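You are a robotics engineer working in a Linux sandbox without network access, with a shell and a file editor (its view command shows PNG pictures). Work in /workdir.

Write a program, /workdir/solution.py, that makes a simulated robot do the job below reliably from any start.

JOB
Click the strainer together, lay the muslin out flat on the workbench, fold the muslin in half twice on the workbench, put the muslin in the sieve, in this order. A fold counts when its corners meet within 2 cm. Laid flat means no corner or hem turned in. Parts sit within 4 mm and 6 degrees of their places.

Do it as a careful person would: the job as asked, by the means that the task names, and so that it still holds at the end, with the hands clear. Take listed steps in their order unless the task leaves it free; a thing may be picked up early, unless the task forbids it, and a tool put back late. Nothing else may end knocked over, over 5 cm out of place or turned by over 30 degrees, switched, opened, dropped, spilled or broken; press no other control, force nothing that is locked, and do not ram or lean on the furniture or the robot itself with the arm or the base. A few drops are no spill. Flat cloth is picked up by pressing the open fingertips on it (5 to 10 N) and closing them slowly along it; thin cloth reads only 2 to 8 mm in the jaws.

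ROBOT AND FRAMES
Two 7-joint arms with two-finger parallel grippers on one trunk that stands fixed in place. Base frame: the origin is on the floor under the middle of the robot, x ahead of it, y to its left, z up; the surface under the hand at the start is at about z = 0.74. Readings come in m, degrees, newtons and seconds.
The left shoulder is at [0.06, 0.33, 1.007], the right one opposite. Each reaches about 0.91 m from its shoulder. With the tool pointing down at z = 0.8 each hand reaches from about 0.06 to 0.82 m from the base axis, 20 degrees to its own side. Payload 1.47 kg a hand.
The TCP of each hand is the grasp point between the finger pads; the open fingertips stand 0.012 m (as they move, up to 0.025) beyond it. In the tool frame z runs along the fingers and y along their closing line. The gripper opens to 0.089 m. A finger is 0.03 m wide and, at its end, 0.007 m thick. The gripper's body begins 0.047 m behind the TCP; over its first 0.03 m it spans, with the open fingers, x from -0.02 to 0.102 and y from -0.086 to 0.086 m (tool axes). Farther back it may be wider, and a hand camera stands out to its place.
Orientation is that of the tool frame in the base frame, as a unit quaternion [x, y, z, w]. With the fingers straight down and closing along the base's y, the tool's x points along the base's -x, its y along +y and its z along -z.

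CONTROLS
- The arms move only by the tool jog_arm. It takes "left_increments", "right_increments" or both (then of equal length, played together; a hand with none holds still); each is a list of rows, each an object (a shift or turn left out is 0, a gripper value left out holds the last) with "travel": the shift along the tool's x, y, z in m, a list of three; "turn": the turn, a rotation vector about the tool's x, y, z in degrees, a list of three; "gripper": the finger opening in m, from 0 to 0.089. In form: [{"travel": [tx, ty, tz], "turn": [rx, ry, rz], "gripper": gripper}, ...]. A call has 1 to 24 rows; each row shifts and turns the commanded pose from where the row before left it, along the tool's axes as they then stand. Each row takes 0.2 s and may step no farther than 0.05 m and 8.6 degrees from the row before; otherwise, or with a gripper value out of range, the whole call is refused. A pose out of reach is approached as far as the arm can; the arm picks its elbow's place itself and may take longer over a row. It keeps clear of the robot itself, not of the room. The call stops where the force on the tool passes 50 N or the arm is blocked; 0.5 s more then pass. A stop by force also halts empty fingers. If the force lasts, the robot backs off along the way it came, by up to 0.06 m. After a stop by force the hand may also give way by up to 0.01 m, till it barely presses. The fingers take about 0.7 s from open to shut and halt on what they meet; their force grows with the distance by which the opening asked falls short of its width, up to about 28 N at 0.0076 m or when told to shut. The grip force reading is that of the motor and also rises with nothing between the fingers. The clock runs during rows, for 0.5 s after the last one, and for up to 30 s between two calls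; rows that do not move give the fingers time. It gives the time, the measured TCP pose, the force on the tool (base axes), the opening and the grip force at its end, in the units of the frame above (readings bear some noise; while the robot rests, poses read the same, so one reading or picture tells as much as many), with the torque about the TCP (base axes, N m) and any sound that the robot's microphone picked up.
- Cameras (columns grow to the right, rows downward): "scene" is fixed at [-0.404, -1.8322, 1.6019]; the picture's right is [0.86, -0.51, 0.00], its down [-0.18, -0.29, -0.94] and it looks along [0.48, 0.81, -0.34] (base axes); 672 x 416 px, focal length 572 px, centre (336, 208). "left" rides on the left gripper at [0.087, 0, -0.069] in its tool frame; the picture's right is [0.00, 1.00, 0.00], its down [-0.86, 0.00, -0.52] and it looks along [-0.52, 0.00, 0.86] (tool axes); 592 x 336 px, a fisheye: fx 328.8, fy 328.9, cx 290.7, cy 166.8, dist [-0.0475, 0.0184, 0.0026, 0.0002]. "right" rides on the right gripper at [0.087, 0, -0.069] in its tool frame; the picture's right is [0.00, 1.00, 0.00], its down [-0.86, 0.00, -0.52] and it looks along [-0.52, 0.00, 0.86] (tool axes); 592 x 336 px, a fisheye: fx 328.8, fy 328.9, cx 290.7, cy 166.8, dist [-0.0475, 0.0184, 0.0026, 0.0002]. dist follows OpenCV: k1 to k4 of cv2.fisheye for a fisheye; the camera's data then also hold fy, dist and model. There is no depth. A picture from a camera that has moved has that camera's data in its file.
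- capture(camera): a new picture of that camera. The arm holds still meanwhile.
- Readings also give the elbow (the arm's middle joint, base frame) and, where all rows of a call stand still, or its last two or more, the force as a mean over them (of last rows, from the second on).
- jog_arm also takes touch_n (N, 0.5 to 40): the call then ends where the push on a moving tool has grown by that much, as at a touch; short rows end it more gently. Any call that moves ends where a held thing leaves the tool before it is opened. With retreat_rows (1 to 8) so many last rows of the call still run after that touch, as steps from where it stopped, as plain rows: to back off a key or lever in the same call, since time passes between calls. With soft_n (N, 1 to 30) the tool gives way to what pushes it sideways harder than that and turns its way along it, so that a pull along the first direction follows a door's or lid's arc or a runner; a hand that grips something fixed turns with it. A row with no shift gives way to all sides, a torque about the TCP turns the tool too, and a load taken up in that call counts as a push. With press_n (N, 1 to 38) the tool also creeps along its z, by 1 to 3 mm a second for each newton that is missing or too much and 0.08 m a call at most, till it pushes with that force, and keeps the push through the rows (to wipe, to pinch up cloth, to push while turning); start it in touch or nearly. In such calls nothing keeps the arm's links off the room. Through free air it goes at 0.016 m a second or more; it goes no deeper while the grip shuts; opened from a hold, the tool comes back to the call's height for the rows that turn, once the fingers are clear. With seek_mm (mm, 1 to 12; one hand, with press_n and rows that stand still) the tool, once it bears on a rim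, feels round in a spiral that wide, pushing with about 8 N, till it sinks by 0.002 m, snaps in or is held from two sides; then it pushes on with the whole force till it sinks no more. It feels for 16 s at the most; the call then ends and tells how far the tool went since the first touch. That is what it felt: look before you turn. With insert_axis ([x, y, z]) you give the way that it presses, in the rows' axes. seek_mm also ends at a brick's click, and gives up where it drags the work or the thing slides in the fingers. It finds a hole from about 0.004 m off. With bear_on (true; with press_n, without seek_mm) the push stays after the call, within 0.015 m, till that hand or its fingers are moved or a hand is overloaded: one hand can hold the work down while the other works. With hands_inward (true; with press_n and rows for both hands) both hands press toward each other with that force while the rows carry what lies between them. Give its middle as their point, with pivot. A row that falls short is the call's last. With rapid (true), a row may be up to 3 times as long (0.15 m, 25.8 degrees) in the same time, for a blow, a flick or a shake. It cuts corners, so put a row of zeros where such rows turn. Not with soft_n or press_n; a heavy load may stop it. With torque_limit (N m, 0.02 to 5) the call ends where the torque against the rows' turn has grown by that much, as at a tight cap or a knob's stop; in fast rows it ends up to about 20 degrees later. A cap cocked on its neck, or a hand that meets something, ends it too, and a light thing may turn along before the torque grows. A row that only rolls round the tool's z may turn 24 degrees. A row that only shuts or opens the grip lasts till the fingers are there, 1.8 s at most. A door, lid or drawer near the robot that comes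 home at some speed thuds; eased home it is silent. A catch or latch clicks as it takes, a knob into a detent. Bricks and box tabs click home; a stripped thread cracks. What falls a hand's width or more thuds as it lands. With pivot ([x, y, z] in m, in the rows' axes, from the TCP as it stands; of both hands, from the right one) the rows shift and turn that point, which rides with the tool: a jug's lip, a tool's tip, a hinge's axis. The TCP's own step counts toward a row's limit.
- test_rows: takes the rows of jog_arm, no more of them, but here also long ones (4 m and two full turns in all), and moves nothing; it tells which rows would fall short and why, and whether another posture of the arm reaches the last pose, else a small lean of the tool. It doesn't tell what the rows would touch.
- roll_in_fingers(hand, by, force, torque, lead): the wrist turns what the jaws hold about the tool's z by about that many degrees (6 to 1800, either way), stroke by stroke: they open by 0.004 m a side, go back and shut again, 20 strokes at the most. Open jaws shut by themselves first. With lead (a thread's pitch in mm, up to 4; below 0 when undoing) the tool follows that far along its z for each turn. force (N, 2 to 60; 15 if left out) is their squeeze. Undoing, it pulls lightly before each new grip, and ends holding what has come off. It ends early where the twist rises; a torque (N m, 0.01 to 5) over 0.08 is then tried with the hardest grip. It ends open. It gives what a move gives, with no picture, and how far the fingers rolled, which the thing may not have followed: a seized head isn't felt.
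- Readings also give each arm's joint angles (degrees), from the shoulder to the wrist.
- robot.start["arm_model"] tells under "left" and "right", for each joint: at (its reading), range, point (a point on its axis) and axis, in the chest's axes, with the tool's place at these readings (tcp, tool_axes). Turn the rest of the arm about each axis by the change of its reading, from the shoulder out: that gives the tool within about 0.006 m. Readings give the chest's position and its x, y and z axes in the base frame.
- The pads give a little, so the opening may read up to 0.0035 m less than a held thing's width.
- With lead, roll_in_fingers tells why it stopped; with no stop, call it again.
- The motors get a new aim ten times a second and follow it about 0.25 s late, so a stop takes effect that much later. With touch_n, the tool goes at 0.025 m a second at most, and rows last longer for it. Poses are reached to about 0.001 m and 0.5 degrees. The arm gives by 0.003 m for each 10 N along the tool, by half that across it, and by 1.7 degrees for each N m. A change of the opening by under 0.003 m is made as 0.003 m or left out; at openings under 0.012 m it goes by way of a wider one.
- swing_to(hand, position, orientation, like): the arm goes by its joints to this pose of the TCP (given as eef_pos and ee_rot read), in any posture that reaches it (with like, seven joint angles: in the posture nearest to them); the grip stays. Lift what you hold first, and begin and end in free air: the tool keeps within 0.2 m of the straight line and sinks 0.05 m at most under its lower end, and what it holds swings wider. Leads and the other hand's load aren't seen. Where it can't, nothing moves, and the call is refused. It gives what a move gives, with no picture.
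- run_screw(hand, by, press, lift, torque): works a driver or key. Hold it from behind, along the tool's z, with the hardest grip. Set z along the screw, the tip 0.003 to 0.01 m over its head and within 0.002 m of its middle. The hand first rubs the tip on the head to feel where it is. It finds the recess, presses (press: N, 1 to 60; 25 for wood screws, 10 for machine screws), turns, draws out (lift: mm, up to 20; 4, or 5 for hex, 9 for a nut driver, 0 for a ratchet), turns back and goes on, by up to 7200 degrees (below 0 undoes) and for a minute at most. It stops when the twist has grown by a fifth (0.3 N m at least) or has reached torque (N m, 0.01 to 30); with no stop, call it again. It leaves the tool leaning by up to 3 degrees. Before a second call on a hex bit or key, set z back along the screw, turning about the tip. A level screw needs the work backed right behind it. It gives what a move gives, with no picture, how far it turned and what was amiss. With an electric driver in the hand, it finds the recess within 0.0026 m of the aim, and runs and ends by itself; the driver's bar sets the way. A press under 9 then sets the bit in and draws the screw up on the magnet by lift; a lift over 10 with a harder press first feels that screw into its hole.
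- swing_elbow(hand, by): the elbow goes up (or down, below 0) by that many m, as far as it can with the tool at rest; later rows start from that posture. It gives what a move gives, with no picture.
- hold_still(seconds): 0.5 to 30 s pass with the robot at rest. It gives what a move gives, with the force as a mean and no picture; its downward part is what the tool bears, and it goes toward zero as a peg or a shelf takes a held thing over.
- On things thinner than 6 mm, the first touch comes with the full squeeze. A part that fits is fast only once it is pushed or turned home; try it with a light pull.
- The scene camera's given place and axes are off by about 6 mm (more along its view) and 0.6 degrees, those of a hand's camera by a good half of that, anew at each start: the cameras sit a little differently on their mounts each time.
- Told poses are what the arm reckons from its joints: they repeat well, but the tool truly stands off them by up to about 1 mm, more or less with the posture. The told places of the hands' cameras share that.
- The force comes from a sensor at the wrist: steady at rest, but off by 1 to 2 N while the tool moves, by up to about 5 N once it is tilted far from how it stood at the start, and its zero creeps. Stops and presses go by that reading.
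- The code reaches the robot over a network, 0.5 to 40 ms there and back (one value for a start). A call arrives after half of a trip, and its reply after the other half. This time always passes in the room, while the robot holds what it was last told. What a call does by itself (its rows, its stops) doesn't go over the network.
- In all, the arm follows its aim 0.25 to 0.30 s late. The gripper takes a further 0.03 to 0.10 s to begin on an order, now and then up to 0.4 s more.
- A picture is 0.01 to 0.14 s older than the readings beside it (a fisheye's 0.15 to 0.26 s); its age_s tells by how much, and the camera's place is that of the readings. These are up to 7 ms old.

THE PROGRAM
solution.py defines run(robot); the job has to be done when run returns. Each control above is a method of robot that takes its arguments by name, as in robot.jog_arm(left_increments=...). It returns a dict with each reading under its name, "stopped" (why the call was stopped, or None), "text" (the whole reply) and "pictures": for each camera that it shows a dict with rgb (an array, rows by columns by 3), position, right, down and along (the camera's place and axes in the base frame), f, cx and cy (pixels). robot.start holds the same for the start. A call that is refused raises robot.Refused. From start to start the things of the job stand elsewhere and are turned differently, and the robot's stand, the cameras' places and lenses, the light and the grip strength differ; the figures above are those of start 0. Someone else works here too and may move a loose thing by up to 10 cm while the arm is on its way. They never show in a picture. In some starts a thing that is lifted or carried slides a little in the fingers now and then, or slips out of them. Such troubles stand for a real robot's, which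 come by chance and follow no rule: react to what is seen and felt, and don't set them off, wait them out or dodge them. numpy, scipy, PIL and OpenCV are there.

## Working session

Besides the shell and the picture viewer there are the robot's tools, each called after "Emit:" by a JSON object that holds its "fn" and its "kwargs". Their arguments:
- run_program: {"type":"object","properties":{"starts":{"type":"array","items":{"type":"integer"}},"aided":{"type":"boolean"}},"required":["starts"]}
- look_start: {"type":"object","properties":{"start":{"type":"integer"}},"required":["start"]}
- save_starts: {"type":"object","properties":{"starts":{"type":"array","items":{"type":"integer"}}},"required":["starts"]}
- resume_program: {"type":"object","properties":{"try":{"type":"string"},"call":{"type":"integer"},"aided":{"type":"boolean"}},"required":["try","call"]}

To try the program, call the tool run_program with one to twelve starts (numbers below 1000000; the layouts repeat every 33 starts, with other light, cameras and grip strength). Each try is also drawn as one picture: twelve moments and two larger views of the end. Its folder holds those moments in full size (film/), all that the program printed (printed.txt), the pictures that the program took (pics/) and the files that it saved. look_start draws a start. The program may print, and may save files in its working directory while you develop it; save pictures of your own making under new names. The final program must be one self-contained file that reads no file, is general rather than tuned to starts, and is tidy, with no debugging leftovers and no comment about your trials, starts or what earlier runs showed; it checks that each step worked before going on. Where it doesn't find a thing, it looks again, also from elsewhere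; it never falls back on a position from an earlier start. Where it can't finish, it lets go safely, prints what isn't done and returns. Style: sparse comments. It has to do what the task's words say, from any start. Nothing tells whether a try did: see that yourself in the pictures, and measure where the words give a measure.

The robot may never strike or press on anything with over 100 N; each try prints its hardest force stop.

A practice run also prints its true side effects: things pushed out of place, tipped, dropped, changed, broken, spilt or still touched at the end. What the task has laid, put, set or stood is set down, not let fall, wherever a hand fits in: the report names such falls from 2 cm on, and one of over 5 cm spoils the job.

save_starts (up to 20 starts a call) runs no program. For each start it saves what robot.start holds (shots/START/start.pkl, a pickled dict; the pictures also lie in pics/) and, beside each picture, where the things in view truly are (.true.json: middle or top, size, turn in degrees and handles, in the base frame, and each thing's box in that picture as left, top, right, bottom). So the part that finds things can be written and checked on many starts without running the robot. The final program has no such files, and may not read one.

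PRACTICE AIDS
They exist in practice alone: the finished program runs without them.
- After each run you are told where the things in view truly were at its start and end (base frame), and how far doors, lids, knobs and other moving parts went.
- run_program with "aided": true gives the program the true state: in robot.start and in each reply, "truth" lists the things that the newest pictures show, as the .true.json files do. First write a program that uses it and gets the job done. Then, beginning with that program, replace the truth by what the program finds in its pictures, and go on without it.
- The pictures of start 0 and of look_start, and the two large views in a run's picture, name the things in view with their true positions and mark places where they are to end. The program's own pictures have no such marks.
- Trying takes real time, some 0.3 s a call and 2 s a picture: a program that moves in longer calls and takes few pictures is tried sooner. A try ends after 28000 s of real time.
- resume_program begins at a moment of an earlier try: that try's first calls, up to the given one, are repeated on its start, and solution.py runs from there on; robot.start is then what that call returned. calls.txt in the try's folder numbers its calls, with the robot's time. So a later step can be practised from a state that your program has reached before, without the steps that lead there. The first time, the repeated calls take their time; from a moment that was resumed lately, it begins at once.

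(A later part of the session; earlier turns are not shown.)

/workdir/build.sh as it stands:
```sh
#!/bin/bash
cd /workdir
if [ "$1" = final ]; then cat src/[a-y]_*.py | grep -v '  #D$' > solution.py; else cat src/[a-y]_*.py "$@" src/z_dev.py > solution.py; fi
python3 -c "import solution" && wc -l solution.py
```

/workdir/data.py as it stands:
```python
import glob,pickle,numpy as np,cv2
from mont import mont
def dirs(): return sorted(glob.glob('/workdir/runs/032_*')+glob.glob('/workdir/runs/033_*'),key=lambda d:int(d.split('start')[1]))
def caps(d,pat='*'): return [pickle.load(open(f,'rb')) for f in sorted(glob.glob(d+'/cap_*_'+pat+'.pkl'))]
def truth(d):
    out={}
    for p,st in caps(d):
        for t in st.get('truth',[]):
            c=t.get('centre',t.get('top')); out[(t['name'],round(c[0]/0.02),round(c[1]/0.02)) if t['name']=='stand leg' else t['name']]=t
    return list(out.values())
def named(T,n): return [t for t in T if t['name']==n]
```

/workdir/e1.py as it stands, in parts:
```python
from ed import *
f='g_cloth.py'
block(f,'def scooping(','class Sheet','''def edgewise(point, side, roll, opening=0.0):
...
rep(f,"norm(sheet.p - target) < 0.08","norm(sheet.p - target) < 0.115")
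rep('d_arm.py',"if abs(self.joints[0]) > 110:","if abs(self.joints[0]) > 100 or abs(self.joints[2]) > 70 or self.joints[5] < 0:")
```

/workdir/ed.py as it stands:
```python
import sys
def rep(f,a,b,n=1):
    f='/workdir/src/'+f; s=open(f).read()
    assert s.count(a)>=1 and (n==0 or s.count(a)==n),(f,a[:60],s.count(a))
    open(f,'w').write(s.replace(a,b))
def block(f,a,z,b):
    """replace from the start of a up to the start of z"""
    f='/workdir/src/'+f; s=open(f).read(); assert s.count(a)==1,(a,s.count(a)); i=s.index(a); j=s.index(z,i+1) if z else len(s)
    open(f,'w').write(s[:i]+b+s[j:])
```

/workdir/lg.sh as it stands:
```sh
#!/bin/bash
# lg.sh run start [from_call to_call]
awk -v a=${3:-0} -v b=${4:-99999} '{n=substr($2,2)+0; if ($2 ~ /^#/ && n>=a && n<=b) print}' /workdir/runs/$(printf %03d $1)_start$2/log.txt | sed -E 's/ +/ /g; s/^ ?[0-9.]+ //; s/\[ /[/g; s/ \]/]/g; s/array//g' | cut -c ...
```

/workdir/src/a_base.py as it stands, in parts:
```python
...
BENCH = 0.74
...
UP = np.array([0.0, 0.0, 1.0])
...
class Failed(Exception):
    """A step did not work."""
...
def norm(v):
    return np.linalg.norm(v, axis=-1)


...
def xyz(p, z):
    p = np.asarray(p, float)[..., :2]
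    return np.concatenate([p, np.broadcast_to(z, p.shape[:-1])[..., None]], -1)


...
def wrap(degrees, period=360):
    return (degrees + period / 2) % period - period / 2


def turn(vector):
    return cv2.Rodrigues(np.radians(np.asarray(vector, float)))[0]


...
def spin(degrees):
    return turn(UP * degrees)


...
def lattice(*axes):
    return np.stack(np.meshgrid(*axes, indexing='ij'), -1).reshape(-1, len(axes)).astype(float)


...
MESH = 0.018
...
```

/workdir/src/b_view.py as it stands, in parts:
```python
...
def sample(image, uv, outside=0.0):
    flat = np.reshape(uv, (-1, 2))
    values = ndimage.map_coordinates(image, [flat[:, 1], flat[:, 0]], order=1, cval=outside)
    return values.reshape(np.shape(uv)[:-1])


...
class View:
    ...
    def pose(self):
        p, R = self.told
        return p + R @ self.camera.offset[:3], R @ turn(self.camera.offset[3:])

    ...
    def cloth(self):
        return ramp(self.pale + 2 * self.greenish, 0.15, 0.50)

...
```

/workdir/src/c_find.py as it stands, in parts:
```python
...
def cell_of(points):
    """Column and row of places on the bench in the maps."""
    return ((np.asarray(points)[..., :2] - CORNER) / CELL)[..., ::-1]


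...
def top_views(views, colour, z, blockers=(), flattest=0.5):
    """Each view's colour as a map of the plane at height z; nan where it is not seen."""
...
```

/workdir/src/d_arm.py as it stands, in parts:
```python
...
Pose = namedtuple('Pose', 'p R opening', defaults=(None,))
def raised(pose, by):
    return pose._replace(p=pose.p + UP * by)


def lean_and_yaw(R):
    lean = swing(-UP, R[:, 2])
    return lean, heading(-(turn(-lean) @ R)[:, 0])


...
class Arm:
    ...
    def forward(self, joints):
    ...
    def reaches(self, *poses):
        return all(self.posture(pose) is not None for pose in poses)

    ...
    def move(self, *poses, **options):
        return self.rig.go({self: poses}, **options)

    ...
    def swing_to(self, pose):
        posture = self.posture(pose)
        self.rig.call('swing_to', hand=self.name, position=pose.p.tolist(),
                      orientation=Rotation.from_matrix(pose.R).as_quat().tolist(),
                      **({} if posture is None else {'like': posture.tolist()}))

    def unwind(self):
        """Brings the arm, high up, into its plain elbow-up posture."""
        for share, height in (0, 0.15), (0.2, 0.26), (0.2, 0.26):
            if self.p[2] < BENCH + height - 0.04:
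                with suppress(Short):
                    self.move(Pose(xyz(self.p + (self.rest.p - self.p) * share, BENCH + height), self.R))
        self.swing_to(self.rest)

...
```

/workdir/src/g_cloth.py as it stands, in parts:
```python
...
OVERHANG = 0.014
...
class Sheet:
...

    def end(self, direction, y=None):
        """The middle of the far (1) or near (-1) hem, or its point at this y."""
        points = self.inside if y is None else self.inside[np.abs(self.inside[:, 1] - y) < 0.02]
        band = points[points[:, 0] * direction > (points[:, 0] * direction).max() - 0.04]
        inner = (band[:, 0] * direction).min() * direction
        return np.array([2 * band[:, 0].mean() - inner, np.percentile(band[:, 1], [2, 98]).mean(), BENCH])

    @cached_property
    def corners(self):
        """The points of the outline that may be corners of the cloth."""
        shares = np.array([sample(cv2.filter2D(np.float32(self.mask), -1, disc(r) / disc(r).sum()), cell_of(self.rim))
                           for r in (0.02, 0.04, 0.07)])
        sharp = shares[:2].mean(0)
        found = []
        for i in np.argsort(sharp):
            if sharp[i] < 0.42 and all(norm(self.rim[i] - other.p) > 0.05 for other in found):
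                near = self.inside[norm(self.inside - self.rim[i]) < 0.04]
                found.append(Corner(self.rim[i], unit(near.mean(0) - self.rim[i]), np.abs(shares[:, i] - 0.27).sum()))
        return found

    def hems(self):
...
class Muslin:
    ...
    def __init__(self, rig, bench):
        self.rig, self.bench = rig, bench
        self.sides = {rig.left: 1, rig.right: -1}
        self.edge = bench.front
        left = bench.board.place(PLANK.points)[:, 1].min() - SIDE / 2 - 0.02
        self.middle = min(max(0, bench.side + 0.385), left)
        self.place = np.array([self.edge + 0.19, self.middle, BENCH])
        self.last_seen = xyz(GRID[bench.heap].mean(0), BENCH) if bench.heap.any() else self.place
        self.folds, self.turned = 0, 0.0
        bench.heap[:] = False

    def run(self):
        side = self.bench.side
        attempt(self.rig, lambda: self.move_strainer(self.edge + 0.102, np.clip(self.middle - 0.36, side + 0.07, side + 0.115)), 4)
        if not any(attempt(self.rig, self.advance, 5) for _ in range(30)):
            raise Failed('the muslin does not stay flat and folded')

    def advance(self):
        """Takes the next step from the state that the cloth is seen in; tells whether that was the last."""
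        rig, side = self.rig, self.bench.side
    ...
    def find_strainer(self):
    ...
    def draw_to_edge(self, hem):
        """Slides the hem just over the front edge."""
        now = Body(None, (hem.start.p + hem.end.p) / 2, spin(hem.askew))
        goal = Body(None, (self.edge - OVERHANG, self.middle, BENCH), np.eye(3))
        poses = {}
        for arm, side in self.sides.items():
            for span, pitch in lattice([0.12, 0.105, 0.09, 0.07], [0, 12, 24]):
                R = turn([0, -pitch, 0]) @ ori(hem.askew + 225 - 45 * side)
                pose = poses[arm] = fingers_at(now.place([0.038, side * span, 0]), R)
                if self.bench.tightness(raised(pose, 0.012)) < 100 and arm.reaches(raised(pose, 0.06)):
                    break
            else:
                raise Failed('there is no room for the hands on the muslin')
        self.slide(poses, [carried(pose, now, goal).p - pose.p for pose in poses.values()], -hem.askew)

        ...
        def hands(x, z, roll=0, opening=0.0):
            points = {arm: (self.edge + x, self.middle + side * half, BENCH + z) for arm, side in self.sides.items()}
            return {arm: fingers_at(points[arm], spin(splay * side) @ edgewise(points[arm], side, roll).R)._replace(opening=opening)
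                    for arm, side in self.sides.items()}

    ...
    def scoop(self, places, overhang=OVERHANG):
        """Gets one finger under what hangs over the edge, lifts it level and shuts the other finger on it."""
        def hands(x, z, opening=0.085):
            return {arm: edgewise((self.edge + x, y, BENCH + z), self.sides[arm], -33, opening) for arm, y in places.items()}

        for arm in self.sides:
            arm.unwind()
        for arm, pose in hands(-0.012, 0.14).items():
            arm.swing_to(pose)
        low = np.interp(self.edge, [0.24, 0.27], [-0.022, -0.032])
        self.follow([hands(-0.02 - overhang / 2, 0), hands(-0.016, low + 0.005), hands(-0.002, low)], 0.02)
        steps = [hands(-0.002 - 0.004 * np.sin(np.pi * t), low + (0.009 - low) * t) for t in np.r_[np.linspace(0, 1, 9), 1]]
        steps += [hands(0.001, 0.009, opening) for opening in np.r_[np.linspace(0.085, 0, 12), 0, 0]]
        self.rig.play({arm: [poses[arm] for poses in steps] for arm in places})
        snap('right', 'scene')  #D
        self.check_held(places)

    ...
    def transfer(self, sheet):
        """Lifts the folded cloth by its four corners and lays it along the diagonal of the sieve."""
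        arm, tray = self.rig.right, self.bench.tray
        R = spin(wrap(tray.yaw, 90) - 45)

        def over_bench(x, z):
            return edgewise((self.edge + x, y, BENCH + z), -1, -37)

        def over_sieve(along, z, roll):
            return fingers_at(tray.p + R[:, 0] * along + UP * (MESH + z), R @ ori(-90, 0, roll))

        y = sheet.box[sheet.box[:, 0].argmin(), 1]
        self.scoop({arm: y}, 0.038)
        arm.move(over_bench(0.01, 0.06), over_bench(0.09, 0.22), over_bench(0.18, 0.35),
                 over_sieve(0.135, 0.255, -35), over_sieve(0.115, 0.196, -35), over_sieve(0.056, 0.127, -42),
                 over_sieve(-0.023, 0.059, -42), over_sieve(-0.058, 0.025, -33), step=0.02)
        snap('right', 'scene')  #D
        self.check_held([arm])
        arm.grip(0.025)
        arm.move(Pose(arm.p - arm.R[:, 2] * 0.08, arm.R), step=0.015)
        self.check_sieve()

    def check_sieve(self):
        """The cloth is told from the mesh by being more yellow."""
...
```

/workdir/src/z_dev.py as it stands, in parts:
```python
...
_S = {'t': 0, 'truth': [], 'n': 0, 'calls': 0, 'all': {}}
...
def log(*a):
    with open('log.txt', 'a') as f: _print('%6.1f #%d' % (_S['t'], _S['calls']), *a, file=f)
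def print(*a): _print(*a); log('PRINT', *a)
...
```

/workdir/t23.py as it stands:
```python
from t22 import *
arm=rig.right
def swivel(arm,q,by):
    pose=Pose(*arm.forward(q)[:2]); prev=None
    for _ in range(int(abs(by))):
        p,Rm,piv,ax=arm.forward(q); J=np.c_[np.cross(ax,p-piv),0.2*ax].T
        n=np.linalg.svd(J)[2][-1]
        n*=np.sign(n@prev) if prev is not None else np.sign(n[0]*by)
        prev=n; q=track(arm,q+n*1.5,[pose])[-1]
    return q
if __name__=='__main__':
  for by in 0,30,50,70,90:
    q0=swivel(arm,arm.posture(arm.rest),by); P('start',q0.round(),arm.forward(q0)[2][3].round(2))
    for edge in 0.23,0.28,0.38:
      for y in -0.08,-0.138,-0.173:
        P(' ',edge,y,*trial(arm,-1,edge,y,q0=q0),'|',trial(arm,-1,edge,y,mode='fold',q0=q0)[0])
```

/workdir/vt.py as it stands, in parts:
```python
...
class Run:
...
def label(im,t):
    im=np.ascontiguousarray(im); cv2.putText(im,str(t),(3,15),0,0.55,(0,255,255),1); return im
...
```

View /workdir/tmp/a.png

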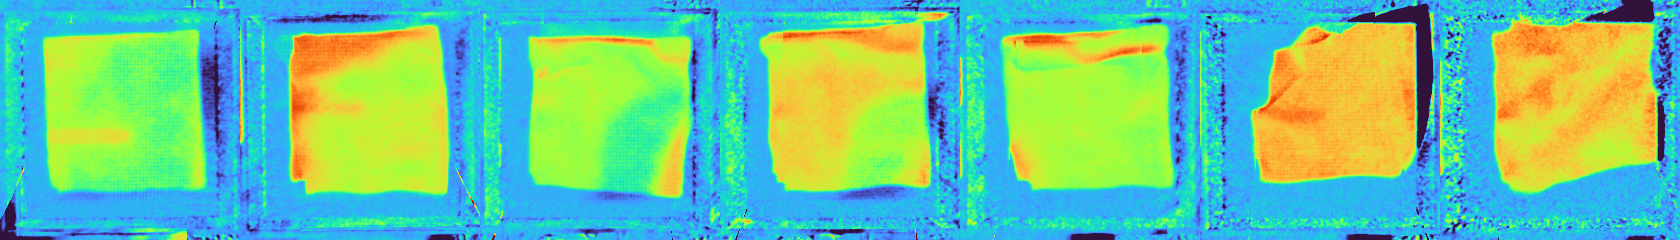

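```bash
cd /workdir; python3 - <<'E'
from ed import *
rep('b_view.py','''    @cached_property
    def tone(self):''','''    @cached_property
    def yellow(self):
        return self.greenish - self.pale / 2

    @cached_property
    def tone(self):''')
block('g_cloth.py',"        self.check_sieve()",None,'''        self.covered = np.mean(self.look_in_sieve() > empty + 0.04)
        log('covered', self.covered), cloth('sieve')  #D
        if self.covered < 0.15:
            raise Failed('the muslin is not in the sieve')

    def look_in_sieve(self):
        """How yellow each spot of the sieve is; the cloth is more so than the mesh."""
        views, tray = self.find_strainer(), self.bench.tray
        spots = tray.p + lattice(*[np.linspace(-0.1, 0.1, 51)] * 2, [MESH]) @ spin(wrap(tray.yaw, 90)).T
        return sample(np.fmin.reduce(top_views(views, 'yellow', spots[0, 2])), cell_of(spots))


''')
rep('g_cloth.py',"        arm, tray = self.rig.right, self.bench.tray\n        R = spin","        empty = self.look_in_sieve()\n        arm, tray = self.rig.right, self.bench.tray\n        R = spin")
rep('g_cloth.py',"tray.p + R[:, 0] * along + UP * (MESH + z)","tray.p + R @ [along - 0.005, -0.005, MESH + z]")
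rep('g_cloth.py',"        self.folds, self.turned = 0, 0.0\n","        self.folds, self.turned, self.covered = 0, 0.0, 0.0\n")
rep('g_cloth.py',"""stay flat and folded')
""","""stay flat and folded')
        if self.covered < 0.55:
            raise Failed('the muslin lies bunched in the sieve')
""")
rep('g_cloth.py',"(self.edge - OVERHANG, self.middle, BENCH)","(self.edge - OVERHANG - 0.005, self.middle, BENCH)")
rep('g_cloth.py',"[0.24, 0.27], [-0.022, -0.032]","[0.24, 0.27], [-0.026, -0.032]")
rep('g_cloth.py',"        for arm, pose in hands(-0.012, 0.14).items():","        _S['robot'].capture(camera='scene'), cloth('before scoop')  #D\n        for arm, pose in hands(-0.012, 0.14).items():")
E
W=200 ./lg.sh 53 2 | grep -v ' \. [lr] ' | tail -42 | cut -c1-220; sed -n 1,376p src/f_build.py
```

```text
#182 picked 0.0221
#182 carry [[557, 195, 820], [566, 149, 855], [575, 102, 856], [584, 55, 824], [592, 8, 824], [601, -39, 857]]
#186 CHECK basin [0.523 0.032 0.758] err [1.6 0.1 0.] tilt 0/0 yaw -0.5 m 0.68 watched at hover
#186 CHECK leg [0.604 -0.051 0.839] err [1.6 0.5 -0.2] tilt 0/0 m 0.00 in hand
#188 first stop [-0.3211 0.1279 17.1]
#190 !! ['heard: snap']
#190 pressed [2.1789 -1.3721 0.5] True
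#198 refit [0.5428 0.5478 0.79] 0 1.27 free [0.5428 0.5479 0.791] 0 1.23
#198 CHECK leg [0.543 0.548 0.79] err [0.8 -0.2 0.] tilt 0/0 m 1.27
#198 plan leg 2 [(([0.5428, 0.5478, 0.808]), 0, -165, 0), (([0.4412, 0.1148, 0.805]), 0, 135, 0)]
#201 before pick [0.5073 0.4919 0.] 0.4017857142857143
#204 picked 0.0221
#204 carry [[543, 548, 829], [551, 498, 843], [557, 448, 829], [560, 400, 829], [557, 352, 829], [548, 306, 829], [532, 262, 822], [511, 219, 821], [485, 177, 856], [456, 135, 858]]
#208 CHECK basin [0.524 0.03 0.758] err [0.7 -0.4 0.] tilt 0/0 yaw -0.3 m 0.94 watched at hover
#208 CHECK leg [0.443 0.115 0.838] err [1.2 -0.2 -0.5] tilt 0/0 m 0.00 in hand
#210 first stop [0.1334 0.4463 1.3]
#212 !! ['heard: snap']
#212 pressed [2.1334 -0.5537 -0.1] True
#220 refit [0.3986 0.5913 0.751] 90 1.8 free [0.3985 0.5912 0.7514] 91 1.79
#220 CHECK leg [0.399 0.591 0.751] err [0.6 0.3 -0.] tilt 90/90 m 1.80
#220 plan leg 4 [(([0.3828, 0.5914, 0.7684]), 58, 179, 0), (([0.5937, 0.0989, 0.8027]), 32, 44, 8)]
#223 before pick [0.5203 0.4854 0.] 0.9655172413793104
#226 picked 0.0216
#226 carry [[383, 591, 795], [469, 577, 812], [543, 556, 805], [596, 528, 856], [625, 488, 860], [631, 439, 864], [621, 383, 868], [604, 324, 871], [588, 265, 874], [580, 210, 872], [582, 159, 884], [
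#228 !! ['left hand out of reach, approached as far as the arm can: row 16 (row 16: joint 7 at its end (1 is at the shoulder); short by 0.006 m and 1.0 degrees)']
#229 !! ['left hand out of reach, approached as far as the arm can: row 1 (row 1: joint 7 at its end (1 is at the shoulder); short by 0.023 m and 1.0 degrees)']
#230 !! ['left hand out of reach, approached as far as the arm can: row 1 (row 1: joint 7 at its end (1 is at the shoulder); short by 0.028 m and 0.0 degrees)']
#230 PRINT trying again: swing_to was refused: it found no way there; nothing moved
#233 !! ['left hand out of reach, approached as far as the arm can: row 4 (row 4: joint 7 at its end (1 is at the shoulder); short by 0.015 m and 0.0 degrees)']
#234 !! ['left hand out of reach, approached as far as the arm can: row 1 (row 1: joint 7 at its end (1 is at the shoulder); short by 0.021 m and 1.0 degrees)']
#235 !! ['left hand out of reach, approached as far as the arm can: row 1 (row 1: joint 7 at its end (1 is at the shoulder); short by 0.034 m and 0.0 degrees)']
#332 CHECK basin [0.526 0.029 0.758] err [1. -0.3 0.] tilt 0/0 yaw -0.9 m 0.92
#334 PRINT trying again: no further part is seen within reach
#431 CHECK basin [0.526 0.029 0.758] err [1. -0.4 0.] tilt 0/0 yaw -0.8 m 0.90
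#433 PRINT trying again: no further part is seen within reach
#530 CHECK basin [0.526 0.029 0.758] err [0.9 -0.4 0.] tilt 0/0 yaw -0.9 m 0.91
#532 PRINT trying again: no further part is seen within reach
#629 CHECK basin [0.526 0.029 0.758] err [0.8 -0.4 0.] tilt 0/0 yaw -0.9 m 0.92
#631 PRINT trying again: no further part is seen within reach
#728 CHECK basin [0.526 0.029 0.758] err [0.8 -0.2 0.] tilt 0/0 yaw -0.9 m 0.92
#730 PRINT not done: click the strainer together; lay the muslin flat, fold it twice and put it in the sieve (no further part is seen within reach)
#732 END wall 1145 cpu 93
# ---------------------------------------------------------------- the strainer

Move = namedtuple('Move', 'pick place goal socket')


def carried(pose, body, goal):
    """Where the hand is once the body that it holds has come to the goal."""
    T = goal.R @ body.R.T
    return Pose(goal.p + T @ (pose.p - body.p), T @ pose.R, pose.opening)


def riding(body, start, end):
    """Where the held body is once the hand has gone from start to end."""
    T = end.R @ start.R.T
    return Body(body.kind, end.p + T @ (body.p - start.p), T @ body.R)


def holds(part, heights, width, depth, normal, yaws, pitches, slack=0.016):
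    """Hand poses about points on the part's axis, with the fingertips so deep beyond them."""
    for height, yaw, pitch in lattice(heights, yaws, pitches):
        R = ori(yaw, pitch)
        sine, cosine = R[:, 0] @ normal, -R[:, 2] @ normal
        if cosine > (0.5 if normal is UP else 0.85):
            x = -0.012 * sine
            z = tip(width) - (depth - (0.015 - abs(x)) * abs(sine)) / cosine
            yield Pose(part.place([0, 0, height]) - R @ [x, 0, z], R, min(width + slack, OPEN))


def grasps(part):
    """Holds that are exact enough to put the part into its socket."""
    if part.tilt < 10:
        turns = range(0, 360, 15), (0, 12, 24, -12)
    else:
        turns = heading(part.axis) + np.array([0, 180]), (-24, -18, -10, 0, 15, 30, 45, 52, 58, 64)
    if part.kind is LEG:
        shape = ([0.052], 0.022, 0.018, part.axis) if part.tilt < 45 else ([0.048], 0.022, 0.0085, UP)
    else:
        shape = ([0.027], 0.015, 0.008, part.axis) if part.tilt < 70 else ([0.0125], 0.030, 0.009, UP)
    return list(holds(part, *shape, *turns))


def rough_grasps(part):
    """Holds that only serve to get a fallen part out of a tight place."""
    across, pitches = heading(part.axis) + np.array([0, 180]), (-18, -10, 0, 15, 30)
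    if part.kind is PLUG:
        return list(holds(part, [0.016], 0.034, 0.007, UP, across[0] + np.arange(0, 360, 30), pitches, 0.010))
    return [*holds(part, (0.020, 0.034, 0.048, 0.060, 0.072), 0.022, 0.005, UP, across, pitches, 0.009),
            *holds(part, [0.041], 0.082, 0.005, UP, across + 90, pitches)]


class Assembly:
    """The right hand brings the basin to the middle and watches it; the left one clicks the parts into it."""

    def __init__(self, rig, bench):
        self.rig, self.bench, self.arm = rig, bench, rig.left
        self.reference = None

    def run(self):
        bench = self.bench
        attempt(self.rig, self.fetch_basin, 4, lambda: bench.find_basin(self.rig.right, bench.basin.p))
        attempt(self.rig, lambda: self.locate_basin(calibrate=True), 3)
        for _ in range(16):
            if len(bench.filled) < len(SOCKETS):
                attempt(self.rig, self.next_part, 6, self.look_again)
        if len(bench.filled) < len(SOCKETS):
            raise Failed('not all parts are in')
        attempt(self.rig, self.locate_basin, 3)
        attempt(self.rig, self.mount_tray, 6, self.look_again)

    def look_again(self):
        bench = self.bench
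        for shift in np.roll((0, -0.14, 0.15), bench.searches):
            views = bench.survey(shift) + [self.rig.right.look()]
            views += [self.arm.look(look_pose(xyz(bench.basin.p, BENCH), 0.40, yaw, -10)) for yaw in (70, 180)]
            trays = [find_square(TRAY, views, foot, 'xyzuvw') for foot in (BOARD, BENCH + 0.045, BENCH + 0.08)]
            bench.tray = max(filter(None, trays), key=lambda tray: tray.match, default=bench.tray)
            if norm(bench.tray.p - bench.basin.p) > 0.2:
                bench.basin = find_square(BASIN, views[-3:], BENCH, 'xyw') or bench.basin
            bench.take_stock(views)
            if len(bench.parts) + len(bench.filled) == len(SOCKETS) and any(trays):
                break
            bench.searches += 1
        if norm(bench.tray.p - bench.basin.p) > 0.2:
            self.locate_basin()

    def locate_basin(self, calibrate=False):
        """Measures the basin from above and notes how the watching camera sees it there."""
        bench = self.bench
        before = self.rig.right.look(look_pose(bench.basin.p, 0.47, 270, -40))
        near = (find_square(BASIN, [before], BENCH, 'xyw') or bench.basin).p
        basin = not calibrate and find_square(BASIN, self.arm.look_round(near, 0.20, (-85, 85)), BENCH, 'xyw')
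        if basin:
            bench.basin = basin
        else:
            bench.find_basin(self.arm, near)
        self.reference = bench.basin, before
        check(bench.basin)  #D
        if norm(self.watched_basin().p - bench.basin.p) > 0.002:
            raise Failed('the basin does not stand still')

    def watched_basin(self):
        return follow(*self.reference, self.rig.right.look(), [self.bench.tray]) or self.bench.basin

    def room_for_basin(self):
        """How far toward the left hand the basin can slide."""
        bench = self.bench
        bench.map_obstacles(but=bench.basin)
        ahead = lattice(np.linspace(-0.115, 0.115, 24), [0.120, 0.130], [0.004])
        goal = np.array([bench.front + 0.135, min(bench.basin.p[1], 0.03), BENCH])
        while bench.overlap(ahead + goal)[-1] < 0 and goal[1] < 0.03:
            goal[1] += 0.005
        return Body(BASIN, goal, np.eye(3))

    def fetch_basin(self):
        goal = self.room_for_basin()
        park(self.arm)
        drag(self.rig.right, self.bench.basin, goal)
        self.bench.basin = goal

    def cost(self, pose):
        lean, yaw = lean_and_yaw(pose.R)
        wrist = pose.p - pose.R[:, 2] * WRIST
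        if norm(lean) > 74 or wrist[0] < 0.14 or wrist[1] < self.bench.basin.p[1] - 0.15:
            return np.inf
        strain = max(0, abs(wrap(yaw - self.arm.outward(pose.p))) - 110)
        return self.bench.tightness(pose) + 0.3 * norm(lean) + 0.012 * lean @ lean + 0.3 * strain

    def usable(self, poses):
        """The poses that the hand can take, with their costs, the easiest first."""
        rated = sorted(((self.cost(pose), pose) for pose in poses), key=lambda pair: pair[0])
        return [(cost, pose) for cost, pose in rated if cost < np.inf and self.arm.reaches(pose, raised(pose, 0.08))]

    def plan(self, part, picks, goals):
        """The easiest way within reach to bring the part to one of the goals, given as (cost, body, socket)."""
        options = []
        for cost, pick in picks[:60]:
            for extra, goal, socket in goals:
                place = carried(pick, part, goal)
                twist = np.diff([wrap(lean_and_yaw(pose.R)[1] - self.arm.outward(pose.p)) for pose in (pick, place)])[0]
                options.append((cost + extra + self.cost(place) + 0.08 * abs(twist), Move(pick, place, goal, socket)))
        options.sort(key=lambda pair: pair[0])
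        return next((m for cost, m in options if cost < np.inf and self.arm.reaches(m.place, raised(m.place, 0.08))), None)

    def plan_direct(self, part):
        places = self.bench.basin.place(SOCKETS)
        sockets = [0] if part.kind is PLUG else [i for i in (1, 3, 2, 4) if i not in self.bench.filled]
        upright = turn(swing(part.axis, UP)) @ part.R
        picks = self.usable(grasps(part)) if part.tilt < 100 else []
        for choice in [[i] for i in sockets] if part.tilt < 10 else [sockets]:
            goals = [(0, Body(part.kind, places[i], spin(a) @ upright), i) for i in choice for a in range(0, 360, 15)]
            if move := self.plan(part, picks, goals):
                return move
        return None

    def plan_by_way(self, part):
        """Puts the part down again, where and how it can then go straight in if that is possible."""
        tilt = max(t for t in part.kind.rests if t <= 90)
        spots = self.bench.free_spots(part.centre, 0.6 * part.kind.length)
        picks = self.usable(grasps(part))
        for spot in spots[:30:2] if picks else ():
            goals = [laid(part, spot, tilt, direction) for direction in range(0, 360, 30)]
            goals = [(self.cost(onward.pick), goal, None) for goal in goals if (onward := self.plan_direct(goal))]
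            if move := self.plan(part, picks, goals):
                return move
        tilt = min(part.kind.rests, key=lambda rest: abs(rest - part.tilt))
        spots = sorted((p for p in spots if norm(p - part.centre) > 0.05), key=lambda p: abs(norm(p - self.arm.shoulder) - 0.6))
        goals = [laid(part, spot, tilt, direction) for spot in spots[:3] for direction in range(0, 360, 45)]
        goals = [(-10 * len(self.usable(grasps(goal))), goal, None) for goal in goals]
        return self.plan(part, picks or self.usable(rough_grasps(part)), goals)

    def plan_part(self, part, planners):
        self.bench.map_obstacles(but=part)
        return next(filter(None, (planner(part) for planner in planners)), None)

    def choose_part(self):
        bench = self.bench
        queue = sorted(bench.parts, key=lambda part: (part.tilt > 10, part.kind is LEG, norm(part.p - bench.basin.p)))
        planners = self.plan_direct, self.plan_by_way
        return next((part for planner in planners for part in queue if self.plan_part(part, [planner])), None)

    def next_part(self):
        bench, arm = self.bench, self.arm
        if self.room_for_basin().p[1] > bench.basin.p[1] + 0.04:
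            self.fetch_basin()
            self.locate_basin()
        guess = self.choose_part()
        if guess is None:
            raise Failed('no further part is seen within reach')
        arm.loosen()
        part = refit_part(guess, arm.look_round(guess.centre, 0.15, (-80, 80)), [bench.tray], bench.supports(guess))
        if part is None:
            raise Failed(f'the {guess.kind.name} is not where it was seen')
        check(part)  #D
        bench.parts[bench.parts.index(guess)] = part
        gaps = norm((bench.basin.place(SOCKETS) - part.p)[:, :2])
        if gaps.min() < 0.004 and part.tilt < 10 and (part.kind is LEG) == (gaps.argmin() > 0):
            bench.parts.remove(part)
            self.push_on(xyz(part.p, BENCH + SOCKETS[0, 2] + part.kind.length))
            return bench.filled.add(gaps.argmin())
        move = self.plan_part(part, [self.plan_direct, self.plan_by_way])
        if move is None:
            raise Failed(f'the {part.kind.name} cannot be gripped')
        log('plan', part.kind.name, move.socket, [(pose.p, round(norm(lean_and_yaw(pose.R)[0])), round(lean_and_yaw(pose.R)[1]), self.bench.tightness(pose)) for pose in move[:2]])  #D
        move = self.pick(part, move, [bench.tray])
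        bench.parts.remove(part)
        if move.socket is None:
            self.set_down(part, move)
            bench.parts.append(move.goal)
        else:
            self.insert(part, move)

    def pick(self, body, move, blockers):
        """Grips the body; gives the move as it is with the hold that was got."""
        arm, pose = self.arm, move.pick
        arm.travel(raised(pose, 0.07)._replace(opening=OPEN))
        seen = fit(body, [arm.look()], 'xy', (12, 5, 2.5), blockers)
        log('before pick', (seen.p - body.p) * 1000, seen.match)  #D
        if seen.match < 0.22 or norm(seen.p - body.p) > 0.006:
            raise Failed(f'the {body.kind.name} has moved')
        arm.grip(pose.opening)
        if arm.move(raised(pose, 0.05), pose, step=0.005, touch_n=6) and arm.p[2] > pose.p[2] + 0.005:
            arm.move(raised(pose, 0.07))
            raise Failed(f'the fingers met something over the {body.kind.name}')
        arm.grip(0)
        log('picked', arm.opening)  #D
        if not arm.holding:
            raise Failed(f'the {body.kind.name} is not in the fingers')
        pose = raised(pose, arm.p[2] - pose.p[2])
        return move._replace(pick=pose, place=carried(pose, body, move.goal))

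    def carry(self, body, move, above):
        """Carries the body gently: low, round tall things, and away from the edge of the bench."""
        bench, arm = self.bench, self.arm
        load = body.kind.points if body.kind is not TRAY else lattice(*[np.linspace(-0.112, 0.112, 12)] * 2, [0])
        load = np.r_[(body.place(load) - move.pick.p) @ move.pick.R, hand_points(0.02)]
        straight = arm.between(move.pick, move.place._replace(opening=None), 0.012)
        sideways = np.cross(UP, move.place.p - move.pick.p)
        sideways /= max(norm(sideways), 0.25)
        phase = np.linspace(0, np.pi, len(straight))
        ways = []
        for bow, skew in lattice(np.linspace(-0.15, 0.15, 11), np.linspace(-0.06, 0.06, 5)):
            aside = bow * np.sin(phase) + skew * np.sin(2 * phase)
            path = [pose._replace(p=pose.p + sideways * by) for pose, by in zip(straight, aside)]
            lift = np.array([max(bench.overlap(load @ pose.R.T + pose.p)[2] + 0.020, 0.015) for pose in path])
            places = np.array([pose.p for pose in path])
            brink = 1 + 6 * ramp(bench.front - places[:, 0], -0.16, -0.02) + 50 * ramp(bench.front - places[:, 0], -0.04, 0)
            lift[0], lift[-1] = max(lift[0], arm.p[2] - move.pick.p[2]), max(lift[-1], above)
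            lift = ndimage.maximum_filter1d(lift, 5, mode='nearest')
            ways.append((((lift + 0.01) * brink)[1:] @ norm(np.diff(places, axis=0)), list(map(raised, path, lift))))
        ways.sort(key=lambda way: way[0])
        path = next((path for _, path in ways if arm.reaches(*path[2:-2:2])), ways[0][1])
        log('carry', [(pose.p * 1000).round().astype(int).tolist() for pose in path[::4]])  #D
        try:
            arm.move(*path, raised(straight[-1], above), step=0.018)
        except Short:
            arm.unwind()
            arm.travel(raised(straight[-1], above))
        if not arm.holding:
            raise Failed(f'the {body.kind.name} slipped out')

    def release(self, pose):
        self.arm.grip(pose.opening)
        self.arm.move(raised(self.arm.pose, 0.075), step=0.025)

    def set_down(self, body, move):
        self.carry(body, move, 0.020)
        self.arm.move(raised(move.place, -0.004)._replace(opening=None), step=0.002, touch_n=3)
        self.release(move.place)

    def set_aside(self, move):
        """Takes the part away from its socket and stands it on the bench."""
        self.arm.move(raised(move.place, 0.052)._replace(opening=None), step=0.01)
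        for spot in self.bench.free_spots(np.array([0.58, 0.3, BENCH]), 0.035):
            goals = [(0, Body(move.goal.kind, xyz(spot, BENCH), spin(a) @ move.goal.R), None) for a in range(0, 360, 30)]
            if aside := self.plan(move.goal, [(0, move.place)], goals):
                return self.set_down(move.goal, aside)

    def bring(self, body, move, above):
        """Carries the body over its place on the basin, and follows the basin if that has shifted."""
        bench = self.bench
        for _ in range(3):
            self.carry(body, move, above)
            if body.kind is TRAY:
                bench.tray = riding(body, move.pick, self.arm.pose)
            basin = self.watched_basin()
            check(basin, 'watched at hover'), check(riding(body, move.pick, self.arm.pose), 'in hand')  #D
            place = carried(move.place, bench.basin, basin)
            body, move = move.goal, Move(move.place, place, riding(move.goal, move.place, place), move.socket)
            bench.basin = basin
            bench.map_obstacles(but=bench.tray if body.kind is TRAY else None)
            if norm(move.place.p - move.pick.p) < 0.008:
                break
            above += 0.012
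        return move

    def insert(self, part, move):
        arm, rig = self.arm, self.rig
        move = self.bring(part, move, 0.052)
        seat = move.place._replace(opening=None)
        rig.snapped = False
        arm.move(raised(seat, 0.042 if part.kind is LEG else 0.026), step=0.01)
        arm.move(seat, step=0.004, touch_n=4)
        log('first stop', (arm.p - seat.p) * 1000)  #D
        for force, options in (9, {}), (18, {}), (18, {'seek_mm': 6}):
            if not rig.snapped:
                arm.press(force, 8, **options)
        log('pressed', (arm.p - seat.p) * 1000, rig.snapped)  #D
        if arm.p[2] > seat.p[2] + 0.004 and not rig.snapped:
            self.set_aside(move)
            raise Failed(f'the {part.kind.name} did not go in')
        self.release(move.place)
        if not rig.snapped:
            self.push_on(self.watched_basin().place(SOCKETS[move.socket]) + UP * part.kind.length)
        if not rig.snapped:
            raise Failed(f'the {part.kind.name} did not click')
        self.bench.filled.add(move.socket)

    def push_on(self, point):
        """Pushes a part home with the shut fingers and checks that its top is then at this point."""
        arm = self.arm
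        pose = arm.leaned(point, ori(self.bench.basin.yaw + 90), tip(0), 0.06)
        arm.travel(raised(pose, 0.04)._replace(opening=0))
        if touched := arm.move(raised(pose, -0.006), step=0.004, touch_n=4):
            arm.press(22, 8)
        proud = arm.p[2] - pose.p[2]
        log('push_on', touched, round(proud, 4), self.rig.snapped)  #D
        arm.move(raised(arm.pose, 0.055), step=0.015)
        if not touched or abs(proud) > 0.004:
            raise Failed('a part is not home')

    def mount_tray(self):
        """The tray slips over the pegs of the legs; it is on when it stands square over the basin at its height."""
        bench, arm = self.bench, self.arm
        for _ in range(3):
            arm.loosen()
            views = arm.look_round(bench.tray.p, 0.24, (-85, 85))
            tray = bench.tray = find_square(TRAY, views, bench.tray.p[2], 'xyzuvw') or bench.tray
            bench.basin = self.watched_basin()
            seat = Body(TRAY, bench.basin.p + UP * TRAY_SEAT, spin(tray.yaw - wrap(tray.yaw - bench.basin.yaw, 90)))
            check(tray), check(bench.basin)  #D
            if tray.match and norm(tray.place(SOCKETS) - seat.place(SOCKETS)).max() < 0.008:
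                return self.push_on(seat.p + UP * MESH)
            self.put_tray_on(tray)
        raise Failed('the tray is not on the legs')

    def put_tray_on(self, tray):
        bench, arm = self.bench, self.arm
        bench.map_obstacles(but=tray)
        picks = [Pose(tray.place(toward(a) * 0.11 + UP * 0.048), tray.R @ ori(a + flip, pitch), 0.03)
                 for a in range(0, 360, 90) for flip in (90, -90) for pitch in (0, 15)]
        goals = [(0, Body(TRAY, bench.basin.p + UP * TRAY_SEAT, spin(a) @ bench.basin.R), None) for a in range(0, 360, 90)]
        move = self.plan(tray, self.usable(picks), goals)
        if move is None:
            raise Failed('the tray cannot be gripped')
        move = self.bring(tray, self.pick(tray, move, []), 0.026)
        held = riding(move.goal, move.place, arm.pose)
        seen = fit(held, [arm.look(), self.rig.right.look()], reaches=(14, 7, 3, 2))
        check(seen, 'seen in hand')  #D
        if seen.match > 0.5 and norm(seen.place(SOCKETS) - held.place(SOCKETS)).max() > 0.004:
            held = seen
        seat = carried(arm.pose, held, move.goal)
        arm.move(raised(seat, 0.020), step=0.004)
        arm.move(seat, step=0.003, touch_n=5)
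        log('tray stop', (arm.p - seat.p) * 1000)  #D
        self.release(move.place)
        bench.tray = move.goal


def laid(part, spot, tilt, direction):
    """The part resting on the bench at this spot, turned no more than that takes."""
    goal = resting(part.kind, spot, tilt, direction, BENCH + 0.001)
    level = turn(np.cross(UP, toward(heading(part.axis))) * (tilt - part.tilt))
    return Body(part.kind, goal.p, spin(direction - heading(part.axis)) @ level @ part.R)


def park(arm):
```

```bash
cd /workdir; W=110 ./lg.sh 53 2 213 240 | grep -v CHECK | grep -v '!!'; W=600 ./lg.sh 53 2 226 226 | grep carry; python3 - <<'E'
from vt import *
r=Run(53,2); V=r.views(236,262)[:6]
cv2.imwrite('tmp/a.png',np.vstack([np.hstack([label(cv2.resize(v.rgb[...,::-1].astype(np.uint8),None,fx=0.8,fy=0.8),v.i) for v in V[i:i+3]]) for i in (0,3)]))
print([t for t in V[1].truth if t['name'] in('stand leg','mesh tray')])
E
```

```text
#213 . l [0.444 0.1115 0.8056] [6 11 23 134 -8 36 -10] F [-0.2, 0.0, -0.1] g 0.0376 0.1 
#214 . l [0.4428 0.113 0.8721] [5 2 25 132 -1 46 -14] F [-0.3, -0.3, -0.6] g 0.0376 0.1 
#215 . l [0.3993 0.5928 0.9021] [-20 -3 -18 132 -1 51 -79] F [0.8, -0.1, -0.1] g 0.0888 0.1 
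#218 . l [0.3984 0.592 0.9011] [-24 -3 -14 132 -1 51 81] F [-0.2, 0.1, -0.4] g 0.0888 0.2 
#220 refit [0.3986 0.5913 0.751] 90 1.8 free [0.3985 0.5912 0.7514] 91 1.79
#220 plan leg 4 [(([0.3828, 0.5914, 0.7684]), 58, 179, 0), (([0.5937, 0.0989, 0.8027]), 32, 44, 8)]
#221 . l [0.3832 0.5908 0.8382] [32 -61 -98 164 12 -11 -94] F [-0.7, 0.2, -0.7] g 0.0888 0.1 
#223 before pick [0.5203 0.4854 0.] 0.9655172413793104
#224 . l [0.3832 0.5908 0.8383] [32 -60 -98 164 12 -12 -94] F [-0.6, -0.2, -0.7] g 0.0381 0.2 
#225 . l [0.3823 0.5916 0.7681] [41 -70 -114 160 6 -17 -102] F [-0.6, 0.0, -1.0] g 0.0381 0.1 {'touch_n': 6}
#226 . l [0.3823 0.5916 0.7681] [41 -70 -114 160 6 -17 -102] F [-0.6, 0.1, -0.8] g 0.0216 27.9 
#226 picked 0.0216
#226 carry [[383, 591, 795], [469, 577, 812], [543, 556, 805], [596, 528, 856], [625, 488, 860], [631, 439, 86
#227 . l [0.597 0.5279 0.8559] [101 -38 -116 138 27 -28 -102] F [-0.5, 0.0, -0.7] g 0.0216 27.9 
#228 . l [0.6063 0.3298 0.8713] [155 -28 -132 120 91 -40 -176] F [-0.5, 0.1, -0.9] g 0.0216 27.4 
#229 . l [0.6018 0.3296 0.8797] [149 -29 -125 122 89 -43 -175] F [-0.4, 0.0, -1.0] g 0.0216 27.4 
#230 . l [0.6006 0.3289 0.8838] [151 -28 -127 122 90 -42 -176] F [-0.6, -0.3, -0.8] g 0.0216 28.0 
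#230 PRINT trying again: swing_to was refused: it found no way there; nothing moved
#231 . l [0.6009 0.3293 0.8207] [153 -37 -130 126 73 -46 -160] F [-1.3, -0.2, 0.7] g 0.0216 28.1 {'touch_n': 3
#232 . l [0.6008 0.3292 0.8217] [153 -37 -130 126 73 -46 -160] F [-1.9, 0.1, 2.4] g 0.036 0.1 
#233 . l [0.6003 0.3295 0.8851] [150 -27 -126 122 90 -42 -176] F [-0.6, 0.0, -0.8] g 0.0355 0.1 
#234 . l [0.5973 0.3294 0.8932] [147 -27 -123 123 90 -43 -175] F [-0.3, 0.0, -0.5] g 0.0355 0.0 
#235 . l [0.5955 0.329 0.8963] [147 -26 -122 123 90 -43 -176] F [-0.6, 0.0, -0.8] g 0.0355 0.0 
#236 . l [0.42 0.3305 1.0699] [0 -23 0 123 0 80 0] F [-0.2, 0.0, -0.5] g 0.0355 0.1 
#237 . l [0.4178 0.121 1.1035] [-3 -5 41 99 -14 96 122] F [-0.3, -0.2, -0.1] g 0.0883 0.0 
#240 . l [0.5956 0.2108 1.1] [0 24 34 69 -36 102 114] F [-0.5, -0.2, -0.7] g 0.0883 0.0 
#226 carry [[383, 591, 795], [469, 577, 812], [543, 556, 805], [596, 528, 856], [625, 488, 860], [631, 439, 864], [621, 383, 868], [604, 324, 871], [588, 265, 874], [580, 210, 872], [582, 159, 884], [591, 111, 877]]
[{'name': 'mesh tray', 'centre': [0.711, 0.385, 0.769], 'size': [0.224, 0.224, 0.048], 'yaw': 88.0, 'tilt': 3, 'foot_top_z': [0.739, 0.799]}, {'name': 'stand leg', 'centre': [0.443, 0.112, 0.787], 'size': [0.022, 0.022, 0.082], 'yaw': -61.0, 'tilt': 0, 'foot_top_z': [0.746, 0.828]}, {'name': 'stand leg', 'centre': [0.606, -0.053, 0.787], 'size': [0.022, 0.022, 0.082], 'yaw': 130.0, 'tilt': 0, 'foot_top_z': [0.746, 0.828]}, {'name': 'stand leg', 'centre': [0.621, 0.341, 0.772], 'size': [0.022, 0.022, 0.082], 'yaw': 180.0, 'tilt': 87, 'foot_top_z': [0.755, 0.789]}, {'name': 'stand leg', 'centre': [0.442, -0.052, 0.787], 'size': [0.022, 0.022, 0.082], 'yaw': 40.0, 'tilt': 0, 'foot_top_z': [0.746, 0.828]}]
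```

View /workdir/tmp/a.png

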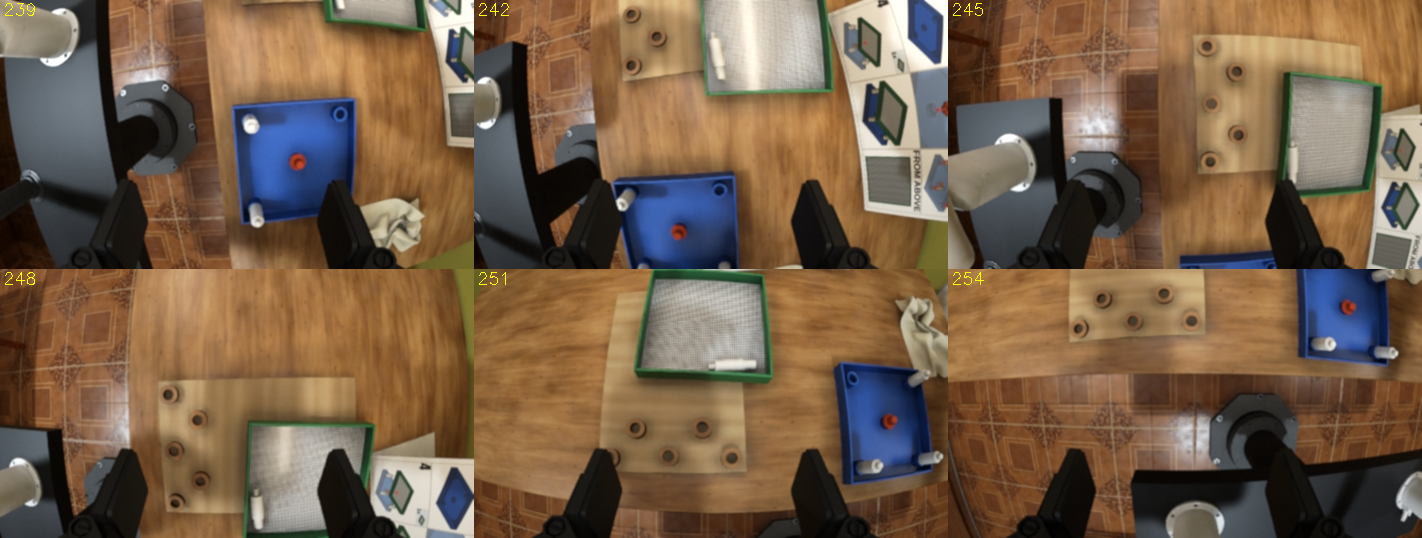

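```bash
cd /workdir; python3 - <<'E'
from ed import *
rep('d_arm.py','''                with suppress(Short):
                    self.move(Pose(xyz(self.p + (self.rest.p - self.p) * share, BENCH + height), self.R))
''','''                ease = self.forward(self.joints)[3][6] * (np.clip(self.joints[6], -135, 135) - self.joints[6]) * (share > 0)
                with suppress(Short):
                    self.move(Pose(xyz(self.p + (self.rest.p - self.p) * share, BENCH + height), turn(ease) @ self.R))
''')
rep('f_build.py','''        arm, pose = self.arm, move.pick
''','''        arm, pose = self.arm, move.pick
        if norm(lean_and_yaw(pose.R)[0]) > 35 and arm.reaches(raised(pose, 0.16)):
            arm.unwind()
            with suppress(Failed):
                arm.swing_to(raised(pose, 0.16))
''')
E
cat t25.py | head -40; ./build.sh
```

```text
from t23 import *
f=lambda Q:'j4 %3.0f %3.0f j6 %3.0f 1,3,5,7: %3.0f %3.0f %3.0f %3.0f'%(Q[:,3].min(),Q[:,3].max(),Q[:,5].min(),*np.abs(Q[:,[0,2,4,6]]).max(0))
for edge in 0.23,0.28,0.38:
  for side in -0.35,-0.45,-0.55:
    y=max(-0.05,side+0.385); tp=np.array([max(edge+0.125,0.48),side+0.125,BENCH+TRAY_SEAT]); R=spin(-45)
    ob=lambda x,z,r=-37,o=0:edgewise((edge+x,y,BENCH+z),-1,r,o)
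    osv=lambda a,z,r:fingers_at(tp+R[:,0]*a+UP*(MESH+z),R@ori(-90,0,r))
    q0=arm.posture(ob(-0.012,0.14,-33,0.085))
    Q=track(arm,q0,dense([ob(-0.012,0.14,-33,0.085),ob(-0.002,-0.03,-33,0.085),ob(0,0.009,-33),ob(0.01,0.06),ob(0.09,0.22),ob(0.18,0.35),osv(0.135,0.255,-35),osv(0.115,0.196,-35),osv(0.056,0.127,-42),osv(-0.023,0.059,-42),osv(-0.058,0.025,-33),osv(-0.1,0.09,-33)]))
    P(edge,side,f(Q),Q[-1].round())
for edge,mid in (0.23,0),(0.23,0.035),(0.28,-0.055),(0.38,0.035):
    L,Rr=[edgewise((edge-0.012,mid+s*SPAN,BENCH+0.14),s,-33,0.085) for s in (1,-1)]
    ql,qr=rig.left.posture(L),rig.right.posture(Rr); P(edge,mid,ql,qr)
    pl=HAND_BODY@L.R.T+L.p
    for t in np.linspace(0.4,1,7):
        p,Rm,_,_=arm.forward(arm.posture(arm.rest)*(1-t)+qr*t); pr=hand_points(0.085)@Rm.T+p
        P('  %.3f/%.3f'%(norm(pl[:,None]-pr).min(),pr[:,2].min()),end='')
    P()
1850 solution.py
```

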